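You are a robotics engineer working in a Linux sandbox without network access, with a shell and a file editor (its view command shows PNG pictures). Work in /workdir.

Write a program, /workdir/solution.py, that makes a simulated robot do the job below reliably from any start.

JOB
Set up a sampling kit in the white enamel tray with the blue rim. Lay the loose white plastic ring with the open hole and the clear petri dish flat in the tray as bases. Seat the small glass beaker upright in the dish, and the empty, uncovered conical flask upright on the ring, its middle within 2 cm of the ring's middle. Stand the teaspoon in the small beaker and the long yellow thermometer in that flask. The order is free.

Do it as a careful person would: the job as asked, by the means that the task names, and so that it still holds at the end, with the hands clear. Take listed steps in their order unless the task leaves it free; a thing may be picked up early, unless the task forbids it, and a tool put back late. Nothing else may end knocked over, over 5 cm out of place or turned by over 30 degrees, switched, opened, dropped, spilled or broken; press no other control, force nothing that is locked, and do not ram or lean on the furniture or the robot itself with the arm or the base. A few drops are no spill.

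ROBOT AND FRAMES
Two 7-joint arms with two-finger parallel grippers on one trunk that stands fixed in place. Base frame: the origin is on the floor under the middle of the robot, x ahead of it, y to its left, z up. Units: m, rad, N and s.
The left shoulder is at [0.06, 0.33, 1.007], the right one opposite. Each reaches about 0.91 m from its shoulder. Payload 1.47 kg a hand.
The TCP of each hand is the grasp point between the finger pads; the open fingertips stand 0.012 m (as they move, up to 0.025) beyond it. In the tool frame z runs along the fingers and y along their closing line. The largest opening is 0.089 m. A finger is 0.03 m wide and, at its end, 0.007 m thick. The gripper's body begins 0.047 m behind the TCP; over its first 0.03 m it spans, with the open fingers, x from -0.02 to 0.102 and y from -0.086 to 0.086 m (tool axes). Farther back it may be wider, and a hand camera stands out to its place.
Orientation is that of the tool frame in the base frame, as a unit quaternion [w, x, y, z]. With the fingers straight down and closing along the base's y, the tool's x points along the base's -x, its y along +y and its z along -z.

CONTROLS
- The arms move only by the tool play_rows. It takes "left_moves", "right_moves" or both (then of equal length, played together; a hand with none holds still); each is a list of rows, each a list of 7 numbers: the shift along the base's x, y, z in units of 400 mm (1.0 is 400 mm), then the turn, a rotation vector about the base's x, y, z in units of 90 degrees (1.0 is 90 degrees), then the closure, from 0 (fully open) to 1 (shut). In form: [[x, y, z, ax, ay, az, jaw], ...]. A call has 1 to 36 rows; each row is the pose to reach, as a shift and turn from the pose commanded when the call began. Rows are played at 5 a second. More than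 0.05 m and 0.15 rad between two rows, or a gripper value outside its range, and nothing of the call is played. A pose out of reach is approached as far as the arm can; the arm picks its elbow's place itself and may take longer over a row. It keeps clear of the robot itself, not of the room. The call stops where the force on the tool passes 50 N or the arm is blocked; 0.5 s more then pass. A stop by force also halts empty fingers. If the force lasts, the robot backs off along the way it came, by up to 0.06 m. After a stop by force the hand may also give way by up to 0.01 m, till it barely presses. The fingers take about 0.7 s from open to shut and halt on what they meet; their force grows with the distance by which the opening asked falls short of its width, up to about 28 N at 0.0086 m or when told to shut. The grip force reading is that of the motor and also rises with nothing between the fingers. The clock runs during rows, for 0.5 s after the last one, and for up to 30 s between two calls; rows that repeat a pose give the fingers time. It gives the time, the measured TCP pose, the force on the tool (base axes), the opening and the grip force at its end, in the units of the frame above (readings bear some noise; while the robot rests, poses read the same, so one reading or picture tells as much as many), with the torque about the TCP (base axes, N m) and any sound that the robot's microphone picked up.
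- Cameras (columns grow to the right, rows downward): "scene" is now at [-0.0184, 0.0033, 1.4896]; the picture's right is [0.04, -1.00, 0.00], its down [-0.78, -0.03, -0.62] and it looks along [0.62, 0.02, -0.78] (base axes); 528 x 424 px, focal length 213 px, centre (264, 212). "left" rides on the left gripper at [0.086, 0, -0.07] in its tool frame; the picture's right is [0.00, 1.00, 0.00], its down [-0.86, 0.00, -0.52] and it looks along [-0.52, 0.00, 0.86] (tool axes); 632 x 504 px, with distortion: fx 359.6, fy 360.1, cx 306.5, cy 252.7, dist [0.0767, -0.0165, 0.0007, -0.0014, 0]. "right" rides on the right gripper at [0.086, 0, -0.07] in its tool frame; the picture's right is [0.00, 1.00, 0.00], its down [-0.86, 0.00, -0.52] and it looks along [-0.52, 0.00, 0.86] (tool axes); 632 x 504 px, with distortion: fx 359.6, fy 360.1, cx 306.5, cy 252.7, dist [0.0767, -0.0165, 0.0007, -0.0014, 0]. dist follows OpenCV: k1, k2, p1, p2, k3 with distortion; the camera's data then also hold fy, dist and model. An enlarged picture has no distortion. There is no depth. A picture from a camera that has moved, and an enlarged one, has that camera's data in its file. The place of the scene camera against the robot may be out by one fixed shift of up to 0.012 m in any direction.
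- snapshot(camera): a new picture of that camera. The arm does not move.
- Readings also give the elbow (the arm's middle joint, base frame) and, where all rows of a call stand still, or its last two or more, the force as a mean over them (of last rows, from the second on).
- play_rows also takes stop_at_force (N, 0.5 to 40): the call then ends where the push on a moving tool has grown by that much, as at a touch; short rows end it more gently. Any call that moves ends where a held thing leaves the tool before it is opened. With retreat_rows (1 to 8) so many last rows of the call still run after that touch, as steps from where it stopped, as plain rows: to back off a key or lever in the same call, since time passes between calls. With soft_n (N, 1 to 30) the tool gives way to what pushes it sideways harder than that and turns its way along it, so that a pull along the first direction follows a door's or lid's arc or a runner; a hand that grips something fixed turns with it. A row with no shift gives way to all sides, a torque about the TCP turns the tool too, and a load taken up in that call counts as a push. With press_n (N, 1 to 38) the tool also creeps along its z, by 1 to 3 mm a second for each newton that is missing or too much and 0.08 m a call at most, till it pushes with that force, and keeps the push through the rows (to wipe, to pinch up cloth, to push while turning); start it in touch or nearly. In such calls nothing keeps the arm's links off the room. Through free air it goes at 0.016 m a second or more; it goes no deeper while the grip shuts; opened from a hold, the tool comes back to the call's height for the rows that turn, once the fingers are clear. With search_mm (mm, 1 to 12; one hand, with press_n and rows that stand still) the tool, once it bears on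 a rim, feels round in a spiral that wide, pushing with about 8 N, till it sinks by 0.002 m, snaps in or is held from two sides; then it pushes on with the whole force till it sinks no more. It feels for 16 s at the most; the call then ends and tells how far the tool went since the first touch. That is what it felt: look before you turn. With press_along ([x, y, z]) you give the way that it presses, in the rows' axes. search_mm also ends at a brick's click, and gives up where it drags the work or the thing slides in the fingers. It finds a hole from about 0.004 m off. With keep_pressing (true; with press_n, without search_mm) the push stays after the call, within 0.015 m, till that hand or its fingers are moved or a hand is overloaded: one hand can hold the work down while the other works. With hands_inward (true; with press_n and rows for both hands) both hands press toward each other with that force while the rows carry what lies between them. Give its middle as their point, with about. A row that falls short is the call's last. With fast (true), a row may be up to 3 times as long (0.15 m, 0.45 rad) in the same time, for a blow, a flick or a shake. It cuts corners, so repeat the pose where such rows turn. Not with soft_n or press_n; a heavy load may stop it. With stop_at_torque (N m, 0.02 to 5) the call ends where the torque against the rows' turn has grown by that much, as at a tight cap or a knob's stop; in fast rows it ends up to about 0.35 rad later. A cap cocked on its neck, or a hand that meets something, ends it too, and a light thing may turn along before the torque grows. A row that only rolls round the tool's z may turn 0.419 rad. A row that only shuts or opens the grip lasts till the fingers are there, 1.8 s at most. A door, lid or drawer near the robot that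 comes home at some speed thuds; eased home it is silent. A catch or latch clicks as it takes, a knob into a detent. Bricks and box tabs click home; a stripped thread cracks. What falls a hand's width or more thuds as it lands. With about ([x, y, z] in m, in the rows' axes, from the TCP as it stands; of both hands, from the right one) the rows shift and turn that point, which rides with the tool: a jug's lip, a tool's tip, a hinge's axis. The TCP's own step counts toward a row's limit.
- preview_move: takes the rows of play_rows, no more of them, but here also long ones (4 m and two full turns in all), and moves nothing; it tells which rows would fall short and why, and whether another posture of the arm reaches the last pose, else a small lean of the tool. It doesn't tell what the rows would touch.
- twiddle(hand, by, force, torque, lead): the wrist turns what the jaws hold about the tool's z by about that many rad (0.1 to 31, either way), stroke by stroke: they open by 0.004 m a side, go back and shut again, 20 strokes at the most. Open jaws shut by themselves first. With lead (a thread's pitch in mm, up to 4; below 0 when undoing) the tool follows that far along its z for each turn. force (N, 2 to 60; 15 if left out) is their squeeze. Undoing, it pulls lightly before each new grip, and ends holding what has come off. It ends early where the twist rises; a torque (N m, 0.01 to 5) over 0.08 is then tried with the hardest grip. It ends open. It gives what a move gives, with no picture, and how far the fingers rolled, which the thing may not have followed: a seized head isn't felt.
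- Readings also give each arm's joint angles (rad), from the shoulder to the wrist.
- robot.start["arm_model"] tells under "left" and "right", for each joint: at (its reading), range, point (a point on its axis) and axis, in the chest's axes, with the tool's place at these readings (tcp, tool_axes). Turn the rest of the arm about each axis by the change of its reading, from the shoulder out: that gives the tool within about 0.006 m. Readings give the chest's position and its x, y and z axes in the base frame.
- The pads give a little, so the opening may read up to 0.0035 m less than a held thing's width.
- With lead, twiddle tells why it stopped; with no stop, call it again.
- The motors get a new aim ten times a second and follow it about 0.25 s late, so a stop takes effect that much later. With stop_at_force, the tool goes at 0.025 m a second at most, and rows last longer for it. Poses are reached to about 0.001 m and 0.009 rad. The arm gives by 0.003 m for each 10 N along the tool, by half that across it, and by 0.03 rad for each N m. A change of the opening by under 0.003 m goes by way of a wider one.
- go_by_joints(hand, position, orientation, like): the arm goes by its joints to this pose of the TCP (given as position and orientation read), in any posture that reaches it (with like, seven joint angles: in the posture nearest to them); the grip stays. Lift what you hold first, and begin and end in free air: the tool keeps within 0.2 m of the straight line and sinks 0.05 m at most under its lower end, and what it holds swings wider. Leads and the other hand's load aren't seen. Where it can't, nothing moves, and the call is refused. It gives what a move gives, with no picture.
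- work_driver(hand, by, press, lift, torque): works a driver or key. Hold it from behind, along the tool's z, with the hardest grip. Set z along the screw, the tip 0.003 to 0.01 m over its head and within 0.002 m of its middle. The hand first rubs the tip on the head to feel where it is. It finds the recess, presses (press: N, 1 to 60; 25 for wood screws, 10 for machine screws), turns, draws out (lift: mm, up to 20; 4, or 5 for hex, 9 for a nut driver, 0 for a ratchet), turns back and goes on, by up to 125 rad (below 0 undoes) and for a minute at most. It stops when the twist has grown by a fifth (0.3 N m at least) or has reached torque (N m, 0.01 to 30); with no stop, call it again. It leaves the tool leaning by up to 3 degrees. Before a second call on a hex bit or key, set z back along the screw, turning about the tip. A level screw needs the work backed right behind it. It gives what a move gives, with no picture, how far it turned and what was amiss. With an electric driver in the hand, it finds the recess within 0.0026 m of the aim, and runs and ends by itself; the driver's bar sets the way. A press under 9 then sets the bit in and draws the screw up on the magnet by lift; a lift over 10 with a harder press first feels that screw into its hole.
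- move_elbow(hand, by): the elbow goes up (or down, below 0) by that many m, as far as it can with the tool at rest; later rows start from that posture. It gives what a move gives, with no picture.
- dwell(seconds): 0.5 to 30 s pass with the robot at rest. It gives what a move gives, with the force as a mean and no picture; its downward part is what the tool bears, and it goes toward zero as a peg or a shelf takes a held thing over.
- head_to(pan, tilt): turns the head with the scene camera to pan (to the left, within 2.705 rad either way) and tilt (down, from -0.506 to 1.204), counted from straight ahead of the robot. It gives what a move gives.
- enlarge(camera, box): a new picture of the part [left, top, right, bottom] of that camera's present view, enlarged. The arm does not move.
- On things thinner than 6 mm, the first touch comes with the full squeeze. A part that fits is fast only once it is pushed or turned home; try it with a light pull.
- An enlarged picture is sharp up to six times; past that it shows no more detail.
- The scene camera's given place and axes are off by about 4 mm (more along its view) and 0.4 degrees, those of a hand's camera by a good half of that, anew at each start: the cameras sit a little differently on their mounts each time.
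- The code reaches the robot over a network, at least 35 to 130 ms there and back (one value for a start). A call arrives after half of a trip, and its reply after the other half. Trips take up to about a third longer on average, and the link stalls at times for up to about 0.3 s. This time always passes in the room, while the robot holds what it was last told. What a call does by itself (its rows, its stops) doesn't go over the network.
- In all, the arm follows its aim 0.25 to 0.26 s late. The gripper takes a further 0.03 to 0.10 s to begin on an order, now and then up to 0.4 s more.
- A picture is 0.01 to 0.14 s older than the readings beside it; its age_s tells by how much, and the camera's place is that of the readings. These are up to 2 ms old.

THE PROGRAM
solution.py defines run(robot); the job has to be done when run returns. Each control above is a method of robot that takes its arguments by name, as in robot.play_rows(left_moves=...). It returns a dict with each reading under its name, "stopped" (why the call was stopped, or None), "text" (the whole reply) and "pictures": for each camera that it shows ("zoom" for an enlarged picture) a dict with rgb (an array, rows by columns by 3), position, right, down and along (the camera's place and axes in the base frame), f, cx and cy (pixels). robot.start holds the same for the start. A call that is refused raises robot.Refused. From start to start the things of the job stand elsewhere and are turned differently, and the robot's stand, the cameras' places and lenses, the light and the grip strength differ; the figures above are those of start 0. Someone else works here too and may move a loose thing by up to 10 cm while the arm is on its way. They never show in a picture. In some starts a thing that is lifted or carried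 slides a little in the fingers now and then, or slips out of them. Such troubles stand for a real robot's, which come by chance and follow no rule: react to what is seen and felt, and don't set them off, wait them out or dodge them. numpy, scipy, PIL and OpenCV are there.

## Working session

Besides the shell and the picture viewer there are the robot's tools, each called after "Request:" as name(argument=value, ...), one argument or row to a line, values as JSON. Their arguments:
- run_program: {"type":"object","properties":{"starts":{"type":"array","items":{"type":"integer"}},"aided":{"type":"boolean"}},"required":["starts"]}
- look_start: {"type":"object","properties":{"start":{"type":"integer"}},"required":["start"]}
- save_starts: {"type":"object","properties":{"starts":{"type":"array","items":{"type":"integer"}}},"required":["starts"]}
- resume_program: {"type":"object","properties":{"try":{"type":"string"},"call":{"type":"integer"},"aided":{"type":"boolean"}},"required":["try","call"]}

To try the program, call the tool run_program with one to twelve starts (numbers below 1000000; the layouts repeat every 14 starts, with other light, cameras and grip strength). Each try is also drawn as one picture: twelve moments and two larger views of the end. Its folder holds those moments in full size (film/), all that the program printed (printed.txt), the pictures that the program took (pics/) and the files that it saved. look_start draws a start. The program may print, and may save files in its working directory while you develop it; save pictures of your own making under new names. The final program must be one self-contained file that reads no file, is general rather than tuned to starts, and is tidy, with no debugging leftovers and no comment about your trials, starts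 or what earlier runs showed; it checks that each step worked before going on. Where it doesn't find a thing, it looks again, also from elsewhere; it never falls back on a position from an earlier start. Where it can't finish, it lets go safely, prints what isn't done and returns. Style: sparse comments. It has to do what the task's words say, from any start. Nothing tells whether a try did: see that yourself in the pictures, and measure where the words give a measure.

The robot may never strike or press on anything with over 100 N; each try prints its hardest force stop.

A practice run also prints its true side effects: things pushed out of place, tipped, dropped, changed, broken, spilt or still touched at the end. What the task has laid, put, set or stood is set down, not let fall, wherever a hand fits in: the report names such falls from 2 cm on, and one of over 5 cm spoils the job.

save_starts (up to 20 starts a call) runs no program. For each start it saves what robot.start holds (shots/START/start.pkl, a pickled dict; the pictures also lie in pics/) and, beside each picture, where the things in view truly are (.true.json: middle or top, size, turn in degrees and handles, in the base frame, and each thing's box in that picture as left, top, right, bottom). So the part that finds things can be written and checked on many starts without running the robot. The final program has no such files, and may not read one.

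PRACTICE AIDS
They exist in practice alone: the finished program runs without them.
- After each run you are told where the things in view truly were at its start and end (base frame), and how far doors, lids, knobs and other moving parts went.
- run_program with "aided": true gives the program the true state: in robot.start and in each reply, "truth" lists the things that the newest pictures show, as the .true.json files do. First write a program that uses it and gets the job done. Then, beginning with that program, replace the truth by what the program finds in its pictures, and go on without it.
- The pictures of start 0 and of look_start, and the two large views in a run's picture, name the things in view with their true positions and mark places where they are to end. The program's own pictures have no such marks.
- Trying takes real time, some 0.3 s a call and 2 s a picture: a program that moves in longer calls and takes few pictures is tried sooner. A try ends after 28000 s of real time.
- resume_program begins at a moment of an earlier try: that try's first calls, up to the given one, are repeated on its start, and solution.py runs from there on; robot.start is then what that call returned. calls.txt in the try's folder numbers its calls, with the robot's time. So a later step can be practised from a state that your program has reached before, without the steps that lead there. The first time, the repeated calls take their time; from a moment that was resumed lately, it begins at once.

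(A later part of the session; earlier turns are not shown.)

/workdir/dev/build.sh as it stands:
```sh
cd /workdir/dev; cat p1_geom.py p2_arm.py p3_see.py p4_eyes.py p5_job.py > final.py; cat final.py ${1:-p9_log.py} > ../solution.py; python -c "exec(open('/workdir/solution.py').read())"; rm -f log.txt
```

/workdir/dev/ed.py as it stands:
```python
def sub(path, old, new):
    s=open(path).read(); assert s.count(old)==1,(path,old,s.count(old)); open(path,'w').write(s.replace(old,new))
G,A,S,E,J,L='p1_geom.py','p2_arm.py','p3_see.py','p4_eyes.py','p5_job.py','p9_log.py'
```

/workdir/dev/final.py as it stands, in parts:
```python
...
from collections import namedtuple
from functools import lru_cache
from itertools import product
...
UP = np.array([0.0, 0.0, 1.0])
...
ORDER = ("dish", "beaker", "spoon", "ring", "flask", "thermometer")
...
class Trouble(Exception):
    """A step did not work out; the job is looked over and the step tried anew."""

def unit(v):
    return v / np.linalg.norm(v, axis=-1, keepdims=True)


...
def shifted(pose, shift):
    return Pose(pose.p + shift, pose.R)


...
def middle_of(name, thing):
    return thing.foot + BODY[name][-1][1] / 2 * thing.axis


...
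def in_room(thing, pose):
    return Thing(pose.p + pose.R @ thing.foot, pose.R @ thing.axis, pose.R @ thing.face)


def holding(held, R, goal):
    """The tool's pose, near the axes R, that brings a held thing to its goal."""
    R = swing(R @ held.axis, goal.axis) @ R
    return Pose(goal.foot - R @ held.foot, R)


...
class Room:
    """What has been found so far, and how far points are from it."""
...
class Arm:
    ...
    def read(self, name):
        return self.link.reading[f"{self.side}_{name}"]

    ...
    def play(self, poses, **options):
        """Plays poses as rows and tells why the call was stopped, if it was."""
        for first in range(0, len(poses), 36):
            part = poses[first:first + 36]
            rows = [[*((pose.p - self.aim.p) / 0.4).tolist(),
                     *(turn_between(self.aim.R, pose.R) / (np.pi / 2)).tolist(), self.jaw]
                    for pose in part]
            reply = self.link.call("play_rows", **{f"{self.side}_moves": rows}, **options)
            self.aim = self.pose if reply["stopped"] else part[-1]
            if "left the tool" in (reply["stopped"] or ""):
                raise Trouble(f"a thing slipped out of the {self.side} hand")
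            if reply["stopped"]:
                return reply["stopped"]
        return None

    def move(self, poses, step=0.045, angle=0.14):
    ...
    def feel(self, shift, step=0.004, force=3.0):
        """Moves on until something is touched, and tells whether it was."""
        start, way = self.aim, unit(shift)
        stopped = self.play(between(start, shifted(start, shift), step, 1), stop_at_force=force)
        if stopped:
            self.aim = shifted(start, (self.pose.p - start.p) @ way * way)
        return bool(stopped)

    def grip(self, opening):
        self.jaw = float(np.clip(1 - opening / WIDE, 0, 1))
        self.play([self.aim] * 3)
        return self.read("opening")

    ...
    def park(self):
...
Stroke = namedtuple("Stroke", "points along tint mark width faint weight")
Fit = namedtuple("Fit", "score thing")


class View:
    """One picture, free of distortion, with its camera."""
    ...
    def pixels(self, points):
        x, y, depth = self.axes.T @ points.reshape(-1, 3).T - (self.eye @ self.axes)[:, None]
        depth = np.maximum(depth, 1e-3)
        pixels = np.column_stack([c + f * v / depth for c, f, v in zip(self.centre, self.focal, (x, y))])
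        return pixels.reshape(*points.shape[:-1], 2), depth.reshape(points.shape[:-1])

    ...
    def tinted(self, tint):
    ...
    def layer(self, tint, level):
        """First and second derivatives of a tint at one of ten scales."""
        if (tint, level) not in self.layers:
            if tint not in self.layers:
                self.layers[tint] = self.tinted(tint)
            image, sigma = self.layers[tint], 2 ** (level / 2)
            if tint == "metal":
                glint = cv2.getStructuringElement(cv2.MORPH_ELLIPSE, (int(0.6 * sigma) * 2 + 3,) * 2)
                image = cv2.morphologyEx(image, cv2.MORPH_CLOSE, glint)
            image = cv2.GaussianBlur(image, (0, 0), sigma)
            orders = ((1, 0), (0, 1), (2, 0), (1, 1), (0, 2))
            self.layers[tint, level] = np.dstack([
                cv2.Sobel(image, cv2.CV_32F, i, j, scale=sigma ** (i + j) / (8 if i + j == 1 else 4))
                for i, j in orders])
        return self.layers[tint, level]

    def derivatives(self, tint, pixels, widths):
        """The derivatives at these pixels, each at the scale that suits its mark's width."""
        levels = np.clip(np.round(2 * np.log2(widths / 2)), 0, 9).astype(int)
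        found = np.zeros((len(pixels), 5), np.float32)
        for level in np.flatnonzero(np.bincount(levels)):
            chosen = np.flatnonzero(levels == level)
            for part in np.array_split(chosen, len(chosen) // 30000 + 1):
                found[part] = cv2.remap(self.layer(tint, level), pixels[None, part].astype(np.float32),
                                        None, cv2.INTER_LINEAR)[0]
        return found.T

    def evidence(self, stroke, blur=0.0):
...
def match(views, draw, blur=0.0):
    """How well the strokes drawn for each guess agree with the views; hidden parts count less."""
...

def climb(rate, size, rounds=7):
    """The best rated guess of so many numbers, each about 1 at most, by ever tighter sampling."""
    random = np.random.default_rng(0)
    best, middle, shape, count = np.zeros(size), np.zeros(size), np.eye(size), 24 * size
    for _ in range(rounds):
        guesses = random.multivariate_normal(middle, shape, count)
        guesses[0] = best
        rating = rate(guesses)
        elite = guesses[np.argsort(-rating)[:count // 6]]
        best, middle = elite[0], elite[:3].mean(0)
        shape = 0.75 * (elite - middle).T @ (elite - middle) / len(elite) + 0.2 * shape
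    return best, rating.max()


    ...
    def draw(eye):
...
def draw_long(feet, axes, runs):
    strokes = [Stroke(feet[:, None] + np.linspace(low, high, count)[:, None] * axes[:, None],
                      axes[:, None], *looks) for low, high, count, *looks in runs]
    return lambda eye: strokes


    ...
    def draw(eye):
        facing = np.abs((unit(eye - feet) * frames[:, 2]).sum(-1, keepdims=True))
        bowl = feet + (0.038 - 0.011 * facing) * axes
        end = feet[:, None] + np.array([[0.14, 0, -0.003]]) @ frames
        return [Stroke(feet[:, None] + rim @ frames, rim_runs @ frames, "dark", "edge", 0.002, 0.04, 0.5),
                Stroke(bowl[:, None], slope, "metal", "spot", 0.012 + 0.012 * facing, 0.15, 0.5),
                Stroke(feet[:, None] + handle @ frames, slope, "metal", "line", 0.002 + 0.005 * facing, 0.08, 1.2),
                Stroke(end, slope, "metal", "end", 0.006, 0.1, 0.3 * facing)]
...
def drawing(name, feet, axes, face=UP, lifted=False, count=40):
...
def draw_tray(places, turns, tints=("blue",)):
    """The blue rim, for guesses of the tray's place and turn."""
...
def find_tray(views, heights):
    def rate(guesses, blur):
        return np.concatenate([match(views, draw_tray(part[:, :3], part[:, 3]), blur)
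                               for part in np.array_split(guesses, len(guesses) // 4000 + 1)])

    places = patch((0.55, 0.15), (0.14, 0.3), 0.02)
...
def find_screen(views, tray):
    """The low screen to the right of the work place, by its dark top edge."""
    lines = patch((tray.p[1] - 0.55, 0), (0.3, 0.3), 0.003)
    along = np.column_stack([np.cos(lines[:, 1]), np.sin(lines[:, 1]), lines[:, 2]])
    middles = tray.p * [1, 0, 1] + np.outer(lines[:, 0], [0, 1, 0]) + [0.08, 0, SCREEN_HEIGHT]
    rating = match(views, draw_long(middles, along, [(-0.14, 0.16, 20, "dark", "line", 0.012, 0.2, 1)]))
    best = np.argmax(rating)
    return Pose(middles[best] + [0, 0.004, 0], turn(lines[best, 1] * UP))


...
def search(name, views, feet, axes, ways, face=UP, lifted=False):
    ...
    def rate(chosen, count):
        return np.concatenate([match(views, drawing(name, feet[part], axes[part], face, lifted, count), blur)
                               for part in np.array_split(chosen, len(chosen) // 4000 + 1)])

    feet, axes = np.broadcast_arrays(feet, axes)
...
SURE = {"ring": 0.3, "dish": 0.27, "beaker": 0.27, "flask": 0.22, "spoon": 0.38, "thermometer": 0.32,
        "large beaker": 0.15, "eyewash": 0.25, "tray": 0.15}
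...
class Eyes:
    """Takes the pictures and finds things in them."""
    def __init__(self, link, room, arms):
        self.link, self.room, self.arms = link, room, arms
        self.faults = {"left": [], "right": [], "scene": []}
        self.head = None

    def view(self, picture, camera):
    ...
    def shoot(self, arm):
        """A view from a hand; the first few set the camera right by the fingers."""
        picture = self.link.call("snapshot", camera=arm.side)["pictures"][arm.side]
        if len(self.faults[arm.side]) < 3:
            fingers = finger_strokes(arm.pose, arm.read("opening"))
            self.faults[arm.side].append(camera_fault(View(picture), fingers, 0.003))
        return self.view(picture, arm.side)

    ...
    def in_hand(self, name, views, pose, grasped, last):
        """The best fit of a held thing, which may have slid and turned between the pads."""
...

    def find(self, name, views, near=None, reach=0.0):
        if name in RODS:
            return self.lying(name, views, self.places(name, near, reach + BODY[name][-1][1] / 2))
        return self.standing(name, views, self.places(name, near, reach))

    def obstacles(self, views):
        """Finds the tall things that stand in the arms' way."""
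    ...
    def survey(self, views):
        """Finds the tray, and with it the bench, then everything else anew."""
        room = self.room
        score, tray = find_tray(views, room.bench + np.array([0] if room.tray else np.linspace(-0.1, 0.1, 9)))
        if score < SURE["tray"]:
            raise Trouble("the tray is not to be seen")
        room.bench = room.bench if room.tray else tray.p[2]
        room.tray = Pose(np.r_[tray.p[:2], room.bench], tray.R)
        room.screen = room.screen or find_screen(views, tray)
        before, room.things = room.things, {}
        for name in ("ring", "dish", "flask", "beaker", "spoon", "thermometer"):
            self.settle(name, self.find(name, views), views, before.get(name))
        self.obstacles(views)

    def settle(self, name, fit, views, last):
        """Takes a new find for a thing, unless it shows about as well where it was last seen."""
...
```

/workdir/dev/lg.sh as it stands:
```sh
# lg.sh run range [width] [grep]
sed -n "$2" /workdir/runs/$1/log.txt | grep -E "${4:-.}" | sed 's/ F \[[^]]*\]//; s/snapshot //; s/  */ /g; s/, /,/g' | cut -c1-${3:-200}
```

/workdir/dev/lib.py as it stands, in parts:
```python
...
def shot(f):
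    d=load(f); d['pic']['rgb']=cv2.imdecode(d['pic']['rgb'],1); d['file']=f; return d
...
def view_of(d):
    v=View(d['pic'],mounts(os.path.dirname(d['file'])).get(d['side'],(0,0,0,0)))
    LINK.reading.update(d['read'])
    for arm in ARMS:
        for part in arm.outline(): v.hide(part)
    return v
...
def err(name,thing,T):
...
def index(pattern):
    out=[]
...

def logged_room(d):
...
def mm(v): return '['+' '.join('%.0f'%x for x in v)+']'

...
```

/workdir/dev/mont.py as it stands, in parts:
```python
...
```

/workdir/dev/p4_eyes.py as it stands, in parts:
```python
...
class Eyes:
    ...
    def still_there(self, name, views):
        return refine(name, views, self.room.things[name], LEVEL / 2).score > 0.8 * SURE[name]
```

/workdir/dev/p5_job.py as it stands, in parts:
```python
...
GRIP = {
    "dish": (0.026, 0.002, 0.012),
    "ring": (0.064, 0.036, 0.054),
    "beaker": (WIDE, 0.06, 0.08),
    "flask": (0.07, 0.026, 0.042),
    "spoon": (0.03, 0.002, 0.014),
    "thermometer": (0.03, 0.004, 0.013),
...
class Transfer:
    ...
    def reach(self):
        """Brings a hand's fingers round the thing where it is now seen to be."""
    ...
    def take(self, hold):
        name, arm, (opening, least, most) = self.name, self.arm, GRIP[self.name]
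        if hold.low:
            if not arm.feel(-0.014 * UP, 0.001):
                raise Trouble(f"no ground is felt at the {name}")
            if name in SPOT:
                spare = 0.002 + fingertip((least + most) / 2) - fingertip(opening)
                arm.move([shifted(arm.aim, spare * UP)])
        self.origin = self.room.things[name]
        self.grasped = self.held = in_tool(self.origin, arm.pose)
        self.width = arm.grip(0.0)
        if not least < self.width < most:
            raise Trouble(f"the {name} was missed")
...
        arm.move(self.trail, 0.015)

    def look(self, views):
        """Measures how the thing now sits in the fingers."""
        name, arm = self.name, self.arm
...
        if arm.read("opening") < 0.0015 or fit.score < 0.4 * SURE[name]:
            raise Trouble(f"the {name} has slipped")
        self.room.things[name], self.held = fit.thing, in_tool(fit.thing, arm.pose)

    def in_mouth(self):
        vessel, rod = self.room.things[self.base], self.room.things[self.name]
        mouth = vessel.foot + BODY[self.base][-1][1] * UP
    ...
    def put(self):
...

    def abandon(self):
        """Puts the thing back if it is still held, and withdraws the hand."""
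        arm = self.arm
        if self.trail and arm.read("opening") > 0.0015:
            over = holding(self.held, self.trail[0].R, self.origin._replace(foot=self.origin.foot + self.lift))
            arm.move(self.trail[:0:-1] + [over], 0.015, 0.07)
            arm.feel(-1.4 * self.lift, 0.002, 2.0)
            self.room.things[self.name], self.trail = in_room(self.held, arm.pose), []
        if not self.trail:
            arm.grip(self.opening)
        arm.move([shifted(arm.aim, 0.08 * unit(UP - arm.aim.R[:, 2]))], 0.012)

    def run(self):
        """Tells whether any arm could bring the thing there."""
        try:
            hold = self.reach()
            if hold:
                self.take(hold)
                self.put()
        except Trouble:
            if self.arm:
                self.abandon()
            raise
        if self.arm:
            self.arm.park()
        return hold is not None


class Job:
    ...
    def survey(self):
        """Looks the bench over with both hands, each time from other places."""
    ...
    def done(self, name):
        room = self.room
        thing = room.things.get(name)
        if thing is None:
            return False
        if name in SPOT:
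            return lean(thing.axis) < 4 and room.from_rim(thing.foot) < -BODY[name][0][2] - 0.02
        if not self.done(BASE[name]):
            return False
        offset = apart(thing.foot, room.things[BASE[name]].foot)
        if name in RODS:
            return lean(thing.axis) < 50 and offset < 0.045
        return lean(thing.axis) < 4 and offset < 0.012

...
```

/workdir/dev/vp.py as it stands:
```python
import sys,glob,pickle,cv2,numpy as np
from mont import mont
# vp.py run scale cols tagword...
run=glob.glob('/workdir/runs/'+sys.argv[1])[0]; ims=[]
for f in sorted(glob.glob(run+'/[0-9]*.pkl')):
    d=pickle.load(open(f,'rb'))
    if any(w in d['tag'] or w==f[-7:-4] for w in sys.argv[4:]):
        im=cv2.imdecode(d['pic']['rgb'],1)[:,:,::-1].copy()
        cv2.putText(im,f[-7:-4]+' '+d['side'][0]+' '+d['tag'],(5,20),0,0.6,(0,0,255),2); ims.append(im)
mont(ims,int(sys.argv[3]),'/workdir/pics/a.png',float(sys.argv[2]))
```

```bash
dmesg 2>/dev/null | grep -i -E "oom|killed" | tail -5; cd /workdir/runs; for r in 011_start0 011_start3 012_start1 012_start3 012_start4 012_start5 012_start6 012_start7; do echo $r $(stat -c %y $r/004.pkl | cut -c12-19) $(stat -c %y $r/log.txt | cut -c12-19) $(ls $r/*.pkl | wc -l); done; ls -la --time-style=full-iso 012_start6/*.pkl | awk '{print substr($7,1,8), substr($9,12)}' | tr '\n' ' '; cat /sys/fs/cgroup/memory.max 2>/dev/null; cat 012_start4/printed.txt
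```

```text
011_start0 18:59:26 19:15:37 72
011_start3 18:59:26 19:35:12 143
012_start1 19:50:29 20:18:18 72
012_start3 19:51:35 20:45:00 178
012_start4 19:51:40 20:03:17 4
012_start5 19:50:29 19:52:56 6
012_start6 19:51:33 20:19:15 76
012_start7 19:50:29 19:53:16 6
19:51:33 004.pkl 19:51:38 006.pkl 19:51:48 009.pkl 19:51:53 011.pkl 20:03:21 014.pkl 20:03:36 017.pkl 20:04:10 023.pkl 20:04:17 025.pkl 20:04:21 026.pkl 20:04:25 027.pkl 20:04:42 030.pkl 20:04:46 031.pkl 20:05:09 036.pkl 20:05:12 037.pkl 20:05:27 040.pkl 20:05:36 043.pkl 20:06:01 047.pkl 20:06:04 048.pkl 20:06:27 051.pkl 20:06:31 052.pkl 20:07:01 057.pkl 20:07:04 058.pkl 20:07:23 062.pkl 20:07:33 065.pkl 20:08:06 070.pkl 20:08:11 071.pkl 20:08:25 073.pkl 20:08:29 074.pkl 20:08:49 077.pkl 20:08:53 078.pkl 20:09:12 081.pkl 20:09:16 082.pkl 20:09:46 087.pkl 20:09:49 088.pkl 20:10:12 091.pkl 20:10:24 094.pkl 20:10:51 100.pkl 20:10:54 101.pkl 20:11:17 104.pkl 20:11:20 105.pkl 20:11:51 110.pkl 20:11:54 111.pkl 20:12:15 115.pkl 20:12:25 118.pkl 20:12:31 120.pkl 20:12:40 122.pkl 20:12:50 125.pkl 20:13:09 129.pkl 20:13:12 130.pkl 20:13:27 132.pkl 20:13:31 133.pkl 20:13:45 135.pkl 20:13:49 136.pkl 20:14:12 139.pkl 20:14:15 140.pkl 20:14:46 145.pkl 20:14:49 146.pkl 20:15:20 150.pkl 20:15:32 153.pkl 20:16:02 158.pkl 20:16:05 159.pkl 20:16:17 161.pkl 20:16:21 162.pkl 20:16:39 165.pkl 20:16:43 166.pkl 20:17:04 169.pkl 20:17:08 170.pkl 20:17:35 175.pkl 20:17:39 176.pkl 20:17:56 180.pkl 20:18:03 182.pkl 20:18:14 185.pkl 20:18:22 187.pkl 20:18:29 189.pkl 20:18:31 190.pkl 20:18:34 191.pkl 
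```

```bash
cd /workdir/dev; export OMP_NUM_THREADS=1; cat > t29.py <<'EOF'
exec(open('lib.py').read())
import resource
rss=lambda:resource.getrusage(resource.RUSAGE_SELF).ru_maxrss//1024
print('base',rss())
run=sys.argv[1]; ds=[shot(f) for f,t in index(run) if t==sys.argv[2]]; vs=[view_of(d) for d in ds]; T=ds[-1]['truth']
room=Room() if sys.argv[2]=='survey 1' else logged_room(ds[0]); eyes=Eyes(None,room,[]); t0=time.process_time()
old=Eyes.find
def find(self,name,*a):
    t=time.process_time(); fit=old(self,name,*a); print(name,'%.2f'%fit.score,mm(err(name,fit.thing,T)),'%.1fs'%(time.process_time()-t),rss(),end=' | '); return fit
Eyes.find=find
eyes.survey(vs); print('\n%.1fs'%(time.process_time()-t0),rss(),[sum(a.nbytes for a in v.layers.values())>>20 for v in vs]); print(sorted(k for k in vs[0].layers if isinstance(k,tuple)))
EOF
python t29.py 012_start6 'survey 1' & python t29.py 012_start6 'survey 2' > /tmp/a; wait; cat /tmp/a
```

```text
base 84
ring 0.62 [-0 -0 -1] 4.0s 547 | dish 0.60 [0 -0 -1] 3.9s 547 | flask 0.40 [0 0 -1] 5.6s 547 | beaker 0.53 [1 -1 -1] 3.5s 547 | spoon 0.51 [-0 -1 -2] 2.0s 621 | thermometer 0.51 [0 1 -1] 1.8s 803 | 
36.3s 998 [212, 224, 200, 230]
[('blue', np.int64(0)), ('blue', np.int64(1)), ('blue', np.int64(3)), ('blue', np.int64(4)), ('blue', np.int64(6)), ('blue', np.int64(7)), ('blue', np.int64(8)), ('dark', np.int64(0)), ('dark', np.int64(1)), ('dark', np.int64(2)), ('dark', np.int64(4)), ('dark', np.int64(5)), ('dark', np.int64(6)), ('dark', np.int64(7)), ('dark', np.int64(8)), ('metal', np.int64(1)), ('metal', np.int64(2)), ('metal', np.int64(3)), ('metal', np.int64(5)), ('metal', np.int64(6)), ('metal', np.int64(7)), ('red', np.int64(0)), ('red', np.int64(1)), ('red', np.int64(2)), ('red', np.int64(3)), ('red', np.int64(4)), ('red',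 np.int64(5)), ('red', np.int64(6)), ('red', np.int64(7)), ('red', np.int64(8)), ('yellow', np.int64(1)), ('yellow', np.int64(2)), ('yellow', np.int64(3)), ('yellow', np.int64(4))]
base 83
ring 0.52 [3 1 -1] 7.2s 461 | dish 0.26 [1 0 -1] 6.5s 470 | flask 0.32 [1 0 -1] 7.4s 513 | beaker 0.45 [2 0 -1] 5.1s 514 | spoon 0.17 [263 -534 -67] 3.0s 727 | thermometer 0.16 [158 -375 -165] 2.4s 1058 | 
45.2s 1351 [224, 230, 182, 230, 145, 106, 106]
[('blue', np.int64(0)), ('blue', np.int64(1)), ('blue', np.int64(3)), ('blue', np.int64(4)), ('blue', np.int64(6)), ('blue', np.int64(7)), ('blue', np.int64(8)), ('dark', np.int64(0)), ('dark', np.int64(1)), ('dark', np.int64(2)), ('dark', np.int64(6)), ('dark', np.int64(7)), ('dark', np.int64(8)), ('metal', np.int64(0)), ('metal', np.int64(1)), ('metal', np.int64(2)), ('metal', np.int64(3)), ('metal', np.int64(4)), ('metal', np.int64(5)), ('metal', np.int64(6)), ('metal', np.int64(7)), ('red', np.int64(0)), ('red', np.int64(1)), ('red', np.int64(2)), ('red', np.int64(3)), ('red', np.int64(4)), ('red', np.int64(5)), ('red', np.int64(6)), ('red', np.int64(7)), ('red', np.int64(8)), ('yellow', np.int64(1)), ('yellow', np.int64(2)), ('yellow', np.int64(3)), ('yellow', np.int64(4)), ('yellow', np.int64(5)), ('yellow', np.int64(6))]
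```

```bash
cd /workdir/dev; export OMP_NUM_THREADS=1; python - <<'EOF'
from ed import *
sub(S,'''        """First and second derivatives of a tint at one of ten scales."""
        if (tint, level) not in self.layers:
            if tint not in self.layers:
                self.layers[tint] = self.tinted(tint)
            image, sigma = self.layers[tint], 2 ** (level / 2)
''','''        """First and second derivatives of a tint at one of ten scales, and by how much they are shrunk."""
        shrunk = 2 ** max((level - 1) // 2, 0)
        if (tint, level) not in self.layers:
            if tint not in self.layers:
                self.layers[tint] = self.tinted(tint)
            image = cv2.resize(self.layers[tint], None, fx=1 / shrunk, fy=1 / shrunk, interpolation=cv2.INTER_AREA)
            sigma = 2 ** (level / 2) / shrunk
''')
sub(S,'''                cv2.Sobel(image, cv2.CV_32F, i, j, scale=sigma ** (i + j) / (8 if i + j == 1 else 4))
                for i, j in orders])
        return self.layers[tint, level]
''','''                cv2.Sobel(image, cv2.CV_32F, i, j, scale=FINE * sigma ** (i + j) / (8 if i + j == 1 else 4))
                for i, j in orders]).astype(np.int16)
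        return self.layers[tint, level], shrunk
''')
sub(S,'''            chosen = np.flatnonzero(levels == level)
            for part in np.array_split(chosen, len(chosen) // 30000 + 1):
                found[part] = cv2.remap(self.layer(tint, level), pixels[None, part].astype(np.float32),
                                        None, cv2.INTER_LINEAR)[0]
        return found.T
''','''            chosen, (layer, shrunk) = np.flatnonzero(levels == level), self.layer(tint, level)
            for part in np.array_split(chosen, len(chosen) // 30000 + 1):
                at = (pixels[None, part].astype(np.float32) + 0.5) / np.float32(shrunk) - 0.5
                found[part] = cv2.remap(layer, at, None, cv2.INTER_LINEAR, borderMode=cv2.BORDER_REPLICATE)[0]
        return found.T / FINE
''')
sub(S,'''Fit = namedtuple("Fit", "score thing")
''','''Fit = namedtuple("Fit", "score thing")
# Derivatives are kept as whole numbers of so many steps a unit.
FINE = 10000
''')
s=open(S).read().replace('// 4000 + 1','// 1000 + 1'); open(S,'w').write(s)
sub(E,'''    def find(self, name, views, near=None, reach=0.0):
''','''    def find(self, name, views, near=None, reach=0.0):
        for view in views:
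            view.layers.clear()
''')
sub(E,'''        room = self.room
        for name in ("eyewash", "large beaker"):
            places = self.places(name, step=0.005)
''','''        room = self.room
        for view in views:
            view.layers.clear()
        for name in ("eyewash", "large beaker"):
            places = self.places(name, step=0.005)
''')
sub(E,'''        self.obstacles(views)
''','''        if not {"eyewash", "large beaker"} <= set(before):
            self.obstacles(views)
        room.things = {name: thing for name, thing in before.items() if name not in ORDER} | room.things
''')
EOF
sed -i 's/; print(sorted(k for k.*$//' t29.py
python t29.py 012_start6 'survey 1' & python t29.py 012_start6 'survey 2' > /tmp/a; wait; cat /tmp/a
```

```text
base 84
ring 0.62 [-0 -0 -1] 5.2s 329 | dish 0.60 [0 -0 -1] 4.9s 329 | flask 0.40 [0 0 -1] 6.0s 329 | beaker 0.53 [1 -1 -1] 4.6s 329 | spoon 0.50 [-1 -1 -2] 2.0s 329 | thermometer 0.50 [1 1 -1] 1.8s 329 | 
37.5s 329 [13, 13, 13, 13]
base 84
ring 0.52 [3 1 -1] 8.5s 158 | dish 0.26 [1 0 -1] 7.7s 162 | flask 0.32 [1 0 -1] 9.9s 173 | beaker 0.45 [2 0 -1] 6.9s 173 | spoon 0.19 [155 -256 -63] 2.8s 206 | thermometer 0.17 [157 -375 -165] 2.1s 222 | 
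47.4s 222 [20, 20, 19, 20, 9, 3, 5]
```

```bash
cd /workdir/dev; export OMP_NUM_THREADS=1; python - <<'EOF'
from ed import *
sub(S,'''def climb(rate, size, rounds=7):''','''def match_many(views, draw, guesses, blur=0.0):
    """Matches the drawings of many guesses, a thousand at a time."""
    return np.concatenate([match(views, draw(*(part[i:i + 1000] for part in guesses)), blur)
                           for i in range(0, len(guesses[0]), 1000)])


def climb(rate, size, rounds=7):''')
sub(S,'''        return np.concatenate([match(views, draw_tray(part[:, :3], part[:, 3]), blur)
                               for part in np.array_split(guesses, len(guesses) // 1000 + 1)])
''','''        return match_many(views, draw_tray, (guesses[:, :3], guesses[:, 3]), blur)
''')
sub(S,'''    rating = match(views, draw_long(middles, along, [(-0.14, 0.16, 20, "dark", "line", 0.012, 0.2, 1)]))
    best = np.argmax(rating)
''','''    edge = partial(draw_long, runs=[(-0.14, 0.16, 20, "dark", "line", 0.012, 0.2, 1)])
    best = np.argmax(match_many(views, edge, (middles, along)))
''')
sub(S,'''        return np.concatenate([match(views, drawing(name, feet[part], axes[part], face, lifted, count), blur)
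                               for part in np.array_split(chosen, len(chosen) // 1000 + 1)])
''','''        draw = partial(drawing, name, face=face, lifted=lifted, count=count)
        return match_many(views, draw, (feet[chosen], axes[chosen]), blur)
''')
sub(G,'from functools import lru_cache','from functools import lru_cache, partial')
sub(E,'''            self.settle(name, self.find(name, views), views, before.get(name))
''','''            last = before.get(name)
            fit = self.find(name, views, middle_of(name, last), 0.02) if last else Fit(0.0, None)
            self.settle(name, fit if fit.score > SURE[name] else self.find(name, views), views, last)
''')
EOF
python t29.py 012_start6 'survey 1' | tail -1 & python t29.py 012_start6 'survey 2' > /tmp/a; wait; cat /tmp/a;  grep -E "spoon|TROUBLE" /workdir/runs/012_start3/log.txt | grep -v "snapshot\|enlarge" | sed 's/  */ /g; s/, /,/g; s/ F \[[^]]*\]//; s/lean 92//; s/ [0-9.]*s$//' | cut -c1-150 | sed -n '5,95p'
```

```text
34.8s 195 [13, 13, 13, 13]
base 84
ring 0.52 [2 1 -1] 1.3s 160 | dish 0.26 [1 0 -1] 1.1s 160 | dish 0.26 [1 0 -1] 6.2s 161 | flask 0.32 [1 0 -1] 2.0s 161 | beaker 0.45 [2 0 -1] 1.5s 161 | spoon 0.16 [30 41 -63] 2.6s 180 | spoon 0.19 [155 -256 -63] 2.7s 208 | thermometer 0.13 [-114 56 -162] 2.0s 222 | thermometer 0.17 [157 -375 -165] 2.2s 222 | 
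30.9s 222 [20, 20, 19, 20, 9, 3, 5]
 settle spoon True stayed 0.61 err [0,0,0]
 plan spoon left yaw 0 tilt 0 n 1
 find spoon 0.58 [0.5 0.18 0.861]  err [2,0,0]
 settle spoon True stayed 0.57 err [2,0,0]
 still_there spoon True stayed 0.35 err [2,0,0]
94 288.9 l 5 [0.5444,0.1797,0.9338] open 0.0089 ['teaspoon [0.498,0.18,0.916] y-180 t1 z0.908']
95 292.5 l 25 [0.4901,0.3166,1.0352] open 0.0 STOP row 10 (left hand): the held thing left the tool ['teaspoon [0.512,0.239,0.861] y167 t13 z0.851']
TROUBLE a thing slipped out of the left hand
 find spoon 0.51 [0.512 0.239 0.861]  err [0,0,0]
 settle spoon True stayed -0.00 err [0,0,0]
 plan spoon left yaw -12 tilt 0 n 1
 find spoon 0.61 [0.513 0.239 0.861]  err [1,0,0]
 settle spoon True stayed 0.60 err [1,0,0]
114 370.2 l 14 sf [0.5576,0.2259,0.8837] open 0.0294 ['teaspoon [0.506,0.17,0.861] y-162 t18 z0.85']
 still_there spoon False stayed -0.08 err [7,69,0]
 find spoon 0.52 [0.508 0.172 0.861]  err [2,2,0]
 settle spoon True stayed -0.08 err [2,2,0]
 plan spoon left yaw 16 tilt 0 n 1
 find spoon 0.55 [0.509 0.172 0.861]  err [3,2,0]
 settle spoon True stayed 0.55 err [3,2,0]
 still_there spoon True stayed 0.33 err [3,2,0]
125 397.9 l 5 [0.5519,0.1813,0.9333] open 0.0092 ['teaspoon [0.507,0.169,0.915] y-163 t18 z0.904']
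126 400.9 l 27 [0.5238,0.2462,0.9832] open 0.0 STOP row 7 (left hand): the held thing left the tool ['teaspoon [0.53,0.301,0.859] y177 t156 z0.84']
TROUBLE a thing slipped out of the left hand
 find spoon 0.48 [0.528 0.298 0.861]  err [-2,-3,2]
 settle spoon True stayed 0.00 err [-2,-3,2]
 plan spoon left yaw -2 tilt 0 n 1
 find spoon 0.57 [0.531 0.301 0.861]  err [1,0,2]
 settle spoon True stayed 0.44 err [1,0,2]
 plan spoon left yaw -6 tilt 0 n 1
 find spoon 0.57 [0.531 0.301 0.861]  err [1,0,2]
 settle spoon True stayed 0.57 err [1,0,2]
 still_there spoon False stayed 0.24 err [1,0,2]
 find spoon 0.55 [0.534 0.3 0.861]  err [4,-1,2]
 settle spoon True stayed 0.55 err [4,-1,2]
 plan spoon left yaw -5 tilt 0 n 1
 find spoon 0.56 [0.532 0.301 0.861]  err [2,0,2]
 settle spoon True stayed 0.56 err [2,0,2]
 still_there spoon False stayed 0.24 err [2,0,2]
 find spoon 0.55 [0.529 0.301 0.861]  err [-1,0,2]
 settle spoon True stayed 0.55 err [-1,0,2]
 plan spoon left yaw -6 tilt 0 n 1
 find spoon 0.57 [0.53 0.301 0.861]  err [0,0,2]
 settle spoon True stayed 0.57 err [0,0,2]
 still_there spoon False stayed 0.26 err [0,0,2]
 find spoon 0.57 [0.532 0.3 0.861]  err [2,-1,2]
 settle spoon True stayed 0.56 err [2,-1,2]
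 plan spoon left yaw -5 tilt 0 n 1
 find spoon 0.57 [0.53 0.301 0.861]  err [0,0,2]
 settle spoon True stayed 0.55 err [0,0,2]
 still_there spoon False stayed 0.25 err [0,0,2]
 find spoon 0.57 [0.533 0.301 0.861]  err [3,0,2]
 settle spoon True stayed 0.57 err [3,0,2]
 plan spoon left yaw -6 tilt 0 n 1
 find spoon 0.56 [0.531 0.301 0.861]  err [1,0,2]
 settle spoon True stayed 0.56 err [1,0,2]
 still_there spoon False stayed 0.24 err [1,0,2]
 find spoon 0.55 [0.529 0.302 0.861]  err [-1,1,2]
 settle spoon True stayed 0.55 err [-1,1,2]
TROUBLE the spoon does not stay put
 find spoon 0.51 [0.527 0.298 0.861]  err [-3,-3,2]
 settle spoon True stayed 0.45 err [-3,-3,2]
 plan spoon left yaw -2 tilt 0 n 1
 find spoon 0.58 [0.531 0.301 0.861]  err [1,0,2]
 settle spoon True stayed 0.45 err [1,0,2]
 plan spoon left yaw -6 tilt 0 n 1
 find spoon 0.57 [0.531 0.301 0.861]  err [1,0,2]
 settle spoon True stayed 0.57 err [1,0,2]
 still_there spoon False stayed 0.25 err [1,0,2]
 find spoon 0.56 [0.529 0.301 0.861]  err [-1,0,2]
 settle spoon True stayed 0.56 err [-1,0,2]
 plan spoon left yaw -6 tilt 0 n 1
 find spoon 0.57 [0.532 0.301 0.861]  err [2,0,2]
 settle spoon True stayed 0.57 err [2,0,2]
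 still_there spoon False stayed 0.24 err [2,0,2]
 find spoon 0.57 [0.533 0.3 0.861]  err [3,-1,2]
 settle spoon True stayed 0.56 err [3,-1,2]
 plan spoon left yaw -5 tilt 0 n 1
 find spoon 0.55 [0.531 0.301 0.861]  err [1,0,2]
 settle spoon True stayed 0.54 err [1,0,2]
 still_there spoon False stayed 0.27 err [1,0,2]
 find spoon 0.56 [0.532 0.301 0.861]  err [2,0,2]
 settle spoon True stayed 0.56 err [2,0,2]
 plan spoon left yaw -5 tilt 0 n 1
 find spoon 0.56 [0.531 0.301 0.861]  err [1,0,2]
 settle spoon True stayed 0.56 err [1,0,2]
 still_there spoon False stayed 0.25 err [1,0,2]
 find spoon 0.57 [0.53 0.301 0.861]  err [0,0,2]
 settle spoon True stayed 0.57 err [0,0,2]
 plan spoon left yaw -6 tilt 0 n 1
 find spoon 0.58 [0.531 0.301 0.861]  err [1,0,2]
```

```bash
cd /workdir/dev; sed -i 's/score > 0.8 \* SURE\[name\]/score > 0.4 * SURE[name]/' p4_eyes.py; grep -nE "TROUBLE|left the tool" /workdir/runs/012_start3/log.txt | sed 's/  */ /g; s/, /,/g; s/ F \[[^]]*\]//' | cut -c1-200; n=$(grep -n "TROUBLE" /workdir/runs/012_start3/log.txt | sed -n 7p | cut -d: -f1); sh lg.sh 012_start3 "$((n-14)),$((n+75))p" 190 'spoon|TROUBLE|sf| l 3 '
```

```text
38:22 58.5 l 19 [0.6213,-0.0135,0.9356] open 0.0001 STOP row 1 (left hand): the held thing left the tool 
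39:TROUBLE a thing slipped out of the left hand
153:95 292.5 l 25 [0.4901,0.3166,1.0352] open 0.0 STOP row 10 (left hand): the held thing left the tool ['teaspoon [0.512,0.239,0.861] y167 t13 z0.851']
154:TROUBLE a thing slipped out of the left hand
207:126 400.9 l 27 [0.5238,0.2462,0.9832] open 0.0 STOP row 7 (left hand): the held thing left the tool ['teaspoon [0.53,0.301,0.859] y177 t156 z0.84']
208:TROUBLE a thing slipped out of the left hand
305:TROUBLE the spoon does not stay put
403:TROUBLE the spoon does not stay put
501:TROUBLE the spoon does not stay put
542:306 973.5 l 16 [0.5733,-0.0171,0.9325] open 0.0003 STOP row 7 (left hand): the held thing left the tool ['ring [0.566,-0.042,0.856] y74 t0 z0.85']
543:TROUBLE a thing slipped out of the left hand
710:TROUBLE the spoon was missed
741:TROUBLE no arm can bring the spoon to its place
769:TROUBLE no arm can bring the spoon to its place
300 959.4 l 14 sf [0.571,-0.1278,0.8732] open 0.0641 
302 963.9 l 15 sf [0.5725,-0.1268,0.8706] open 0.0641 STOP row 7 (left hand): touch 
304 968.0 l 3 [0.5709,-0.1273,0.876] open 0.0452 ['ring [0.557,-0.171,0.856] y83 t0 z0.85']
TROUBLE a thing slipped out of the left hand
 find spoon 0.49 [0.528 0.298 0.861] lean 92 err [-2,-3,2] 3.1s
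 settle spoon True stayed 0.49 err [-2,-3,2] 0.1s
324 1055.9 l 14 sf [0.5333,-0.0768,0.8739] open 0.0636 
326 1060.5 l 15 sf [0.5335,-0.077,0.8701] open 0.0636 STOP row 8 (left hand): touch 
328 1064.4 l 3 [0.534,-0.076,0.8758] open 0.0431 ['ring [0.565,-0.045,0.857] y74 t0 z0.85']
334 1082.3 l 10 sf [0.5014,0.1847,0.8972] open 0.0431 ['ring [0.539,0.207,0.878] y59 t1 z0.871']
338 1095.3 l 36 sf [0.5008,0.1839,0.8799] open 0.0431 STOP row 20 (left hand): touch ['ring [0.539,0.207,0.861] y59 t1 z0.854']
339 1097.5 l 3 [0.5018,0.1845,0.8798] open 0.0642 
347 1123.9 r 15 sf [0.7446,-0.2037,0.9759] open 0.0702 
```

```bash
cd /workdir/dev; sh lg.sh 012_start3 "692,712p" 190; sh lg.sh 012_start3 "30,39p" 190;  python vp.py 012_start3 0.8 3 $(sed -n '692,712p' /workdir/runs/012_start3/log.txt | grep snapshot | awk '{printf "%03d ", $1}') 449
```

```text
397 1290.5 l 14 [0.368,0.4973,1.2185] open 0.0301 
398 1292.8 go_by_joints l 0 [0.3704,0.5003,1.2171] open 0.0301 
 plan spoon left yaw -2 tilt 15 n 1 0.7s
399 1298.4 l 13 [0.6113,0.2964,0.9702] open 0.0301 
400 1298.4 left ready spoon | 
 find spoon 0.51 [0.535 0.302 0.861] lean 92 err [5,1,2] 0.9s
 settle spoon True stayed 0.45 err [5,1,2] 0.0s
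 plan spoon left yaw -4 tilt 15 n 1 0.5s
401 1302.9 l 1 [0.6176,0.2953,0.9698] open 0.0301 
402 1302.9 left ready spoon | 
 find spoon 0.50 [0.535 0.301 0.861] lean 92 err [5,0,2] 0.9s
 settle spoon True stayed 0.49 err [5,0,2] 0.0s
403 1307.7 l 1 [0.6135,0.2927,0.9558] open 0.0301 
404 1311.9 l 14 sf [0.5965,0.2959,0.8878] open 0.0301 
405 1311.9 left at spoon | 
 still_there spoon True stayed 0.32 err [5,0,2] 0.3s
406 1316.8 l 15 sf [0.5948,0.2958,0.8819] open 0.0301 STOP row 9 (left hand): touch 
407 1319.3 l 3 [0.597,0.2958,0.8866] open 0.0005 ['teaspoon [0.533,0.313,0.864] y169 t97 z0.843']
TROUBLE the spoon was missed
408 1322.5 l 3 [0.597,0.2958,0.8866] open 0.03 ['teaspoon [0.53,0.298,0.861] y172 t18 z0.85']
409 1325.7 l 9 [0.6058,0.2951,0.9601] open 0.03 
15 40.5 l 1 [0.6217,-0.0128,0.95] open 0.0258 
16 46.7 l 14 sf [0.621,-0.0111,0.8809] open 0.0258 
17 46.7 left at dish | 
 still_there dish True stayed 0.70 err [1,-1,0] 0.2s
18 50.6 l 15 sf [0.6214,-0.0116,0.879] open 0.0261 STOP row 6 (left hand): touch 
19 52.2 l 1 [0.6214,-0.013,0.881] open 0.0257 
20 54.4 l 3 [0.6216,-0.013,0.8811] open 0.0063 ['dish [0.64,0.023,0.857] y-66 t0 z0.85']
21 56.8 l 5 [0.6221,-0.0134,0.9364] open 0.0001 ['dish [0.635,0.012,0.857] y-70 t0 z0.85']
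22 58.5 l 19 [0.6213,-0.0135,0.9356] open 0.0001 STOP row 1 (left hand): the held thing left the tool 
TROUBLE a thing slipped out of the left hand
```

View /workdir/pics/a.png

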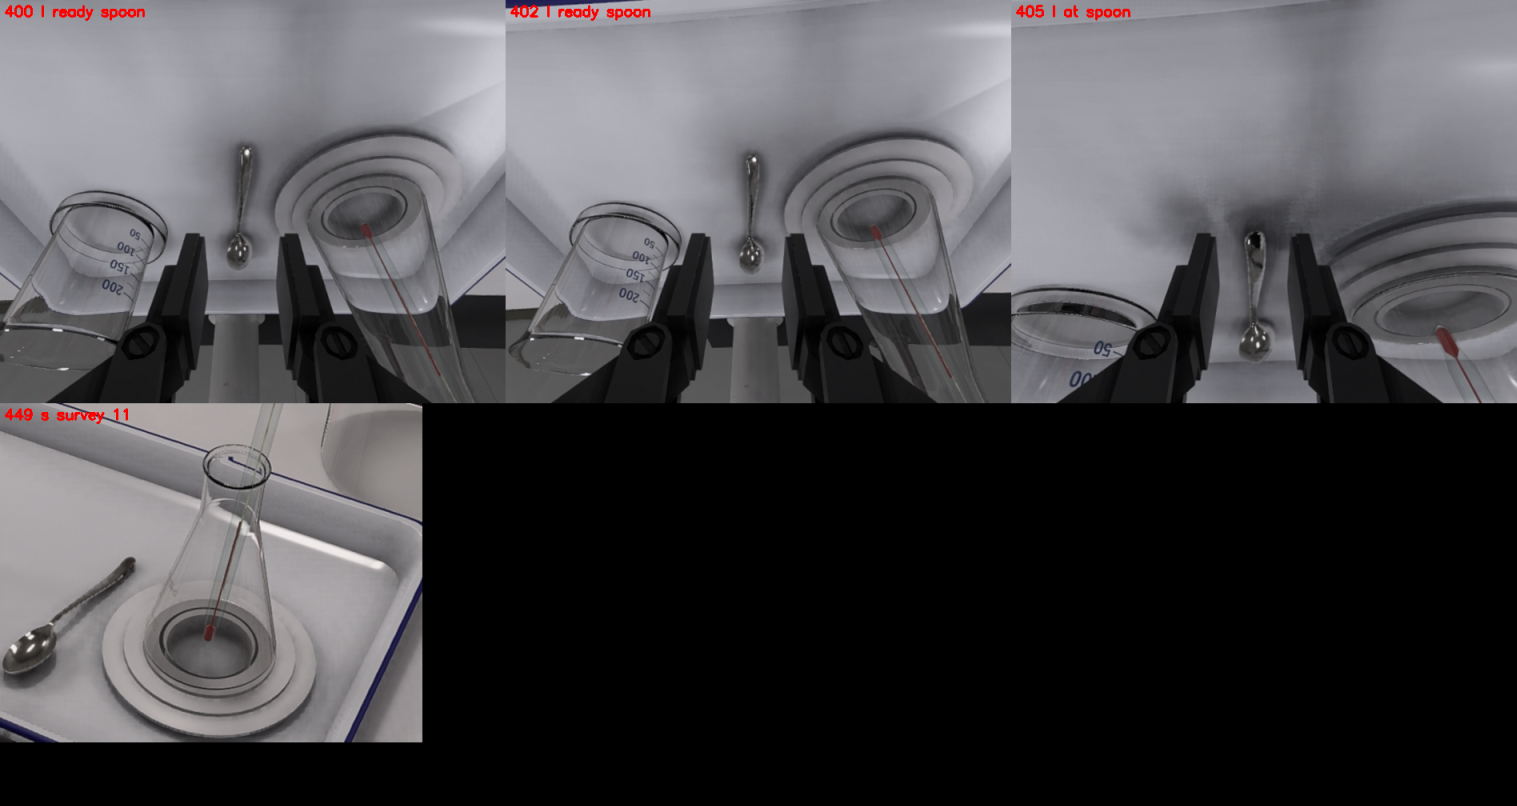

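```bash
cd /workdir/runs; for r in $(ls | grep -E "^0(0[5-9]|1)"); do f=$r/log.txt; [ -f $f ] || f=$r/printed.txt; n=$(grep -c "left the tool" $f); echo -n "$r:$n "; done; echo; grep -h "left the tool" 00[5-8]*/log.txt 2>/dev/null | sed 's/  */ /g; s/, /,/g; s/ F \[[^]]*\]//; s/(.*tool//' | cut -c1-170
```

```text
005_start15:0 005_start16:0 005_start18:0 005_start19:0 005_start21:0 005_start22:0 005_start27:0 006_start0:0 006_start1:0 006_start3:0 006_start4:0 007_start0:0 007_start1:0 008_start10:0 008_start11:0 008_start12:0 008_start13:1 008_start2:0 008_start3:2 008_start4:1 008_start5:0 008_start6:0 008_start7:0 008_start8:0 008_start9:0 009_start0:0 009_start2:0 009_start3:1 010_start0:0 010_start2:0 010_start3:1 011_start0:0 011_start1:0 011_start2:0 011_start3:1 012_start1:0 012_start3:4 012_start4:0 012_start5:0 012_start6:0 012_start7:0 012_start8:0 012_start9:0 
75 150.0 play_rows left 29 {'stop_at_force': 2.0} [0.5262,0.3484,1.0644] open 0.0 20.3 J [-1.3,-0.4,1.7,2.1,-1.0,1.3,2.1] STOP stopped in row 11 ; the commanded pose is n
39 82.5 play_rows left 5 [0.416,-0.2558,0.9814] open 0.0001 20.5 J [0.4,0.7,0.9,1.3,-0.5,1.1,-0.0] STOP stopped in row 5 ; the commanded pose is now the measured one ['sm
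TROUBLE stopped in row 5 ; the commanded pose is now the measured one
77 168.4 play_rows left 23 {'stop_at_force': 2.0} [0.4424,0.2514,0.9886] open 0.0 22.7 J [0.5,0.1,-1.0,2.3,1.2,1.8,-2.5] STOP stopped in row 8 ; the commanded pose is now
```

```bash
cd /workdir/dev; export OMP_NUM_THREADS=1; python - <<'EOF'
from ed import *
sub(G,'''def unit(v):''','''class Slipped(Trouble):
    """A thing has left the fingers."""


def unit(v):''')
sub(A,'raise Trouble(f"a thing slipped out','raise Slipped(f"a thing slipped out')
sub(J,'"spoon": (0.03, 0.002, 0.014)','"spoon": (0.03, -0.002, 0.014)')
sub(J,'''        self.trail = [shifted(arm.aim, self.lift)]
        arm.move(self.trail, 0.015)
''','''        self.trail = [shifted(arm.aim, self.lift)]
        arm.move(self.trail, 0.015)
        self.check_grip()
        if name == "spoon" and self.width < 0.002:
            # Rolled onto its edge, the handle is too thin to be felt.
            self.grasped = self.held = self.held._replace(face=np.array([0.0, 1.0, 0.0]))
            if self.eyes.find(name, [self.eyes.shoot(arm)], middle_of(name, self.origin)).score > SURE[name]:
                raise Slipped("the spoon was left behind")

    def check_grip(self):
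        if self.arm.read("opening") < GRIP[self.name][1] / 2:
            raise Slipped(f"the {self.name} has slipped out")
''')
sub(J,'''        fit = self.eyes.in_hand(name, views, arm.pose, self.grasped, self.held)
        if arm.read("opening") < 0.0015 or fit.score < 0.4 * SURE[name]:
            raise Trouble(f"the {name} has slipped")
''','''        self.check_grip()
        fit = self.eyes.in_hand(name, views, arm.pose, self.grasped, self.held)
        if fit.score < 0.4 * SURE[name]:
            raise Trouble(f"the {name} is not to be seen in the hand")
''')
sub(J,'''    def abandon(self):
        """Puts the thing back if it is still held, and withdraws the hand."""
        arm = self.arm
        if self.trail and arm.read("opening") > 0.0015:
            over = holding(self.held, self.trail[0].R, self.origin._replace(foot=self.origin.foot + self.lift))
            arm.move(self.trail[:0:-1] + [over], 0.015, 0.07)
            arm.feel(-1.4 * self.lift, 0.002, 2.0)
            self.room.things[self.name], self.trail = in_room(self.held, arm.pose), []
        if not self.trail:
            arm.grip(self.opening)
        arm.move([shifted(arm.aim, 0.08 * unit(UP - arm.aim.R[:, 2]))], 0.012)

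    def run(self):
        """Tells whether any arm could bring the thing there."""
        try:
            hold = self.reach()
            if hold:
                self.take(hold)
                self.put()
        except Trouble:
            if self.arm:
                self.abandon()
            raise
        if self.arm:
            self.arm.park()
        return hold is not None
''','''    def put_back(self):
        """Sets the thing down where it was taken from, by the way that it came."""
        arm = self.arm
        over = holding(self.held, self.trail[0].R, self.origin._replace(foot=self.origin.foot + self.lift))
        arm.move(self.trail[:0:-1] + [over], 0.015, 0.07)
        arm.feel(-1.4 * self.lift, 0.002, 2.0)
        self.room.things[self.name] = in_room(self.held, arm.pose)

    def withdraw(self):
        arm = self.arm
        arm.grip(self.opening)
        arm.move([shifted(arm.aim, 0.08 * unit(UP - arm.aim.R[:, 2]))], 0.012)

    def carry(self, hold):
        try:
            self.take(hold)
            self.put()
        except Trouble as trouble:
            if self.trail and not isinstance(trouble, Slipped):
                self.put_back()
            raise

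    def run(self):
        """Tells whether any arm could bring the thing there."""
        try:
            hold = self.reach()
            if hold:
                self.carry(hold)
        except Trouble as trouble:
            if isinstance(trouble, Slipped):
                self.eyes.fallen[self.name] = middle_of(self.name, in_room(self.held, self.arm.pose))
            if self.arm:
                self.withdraw()
            raise
        if self.arm:
            self.arm.park()
        return hold is not None
''')
sub(E,'''        self.head = None
''','''        self.head, self.fallen = None, {}
''')
EOF
sh build.sh
```

```text
(no output)
```

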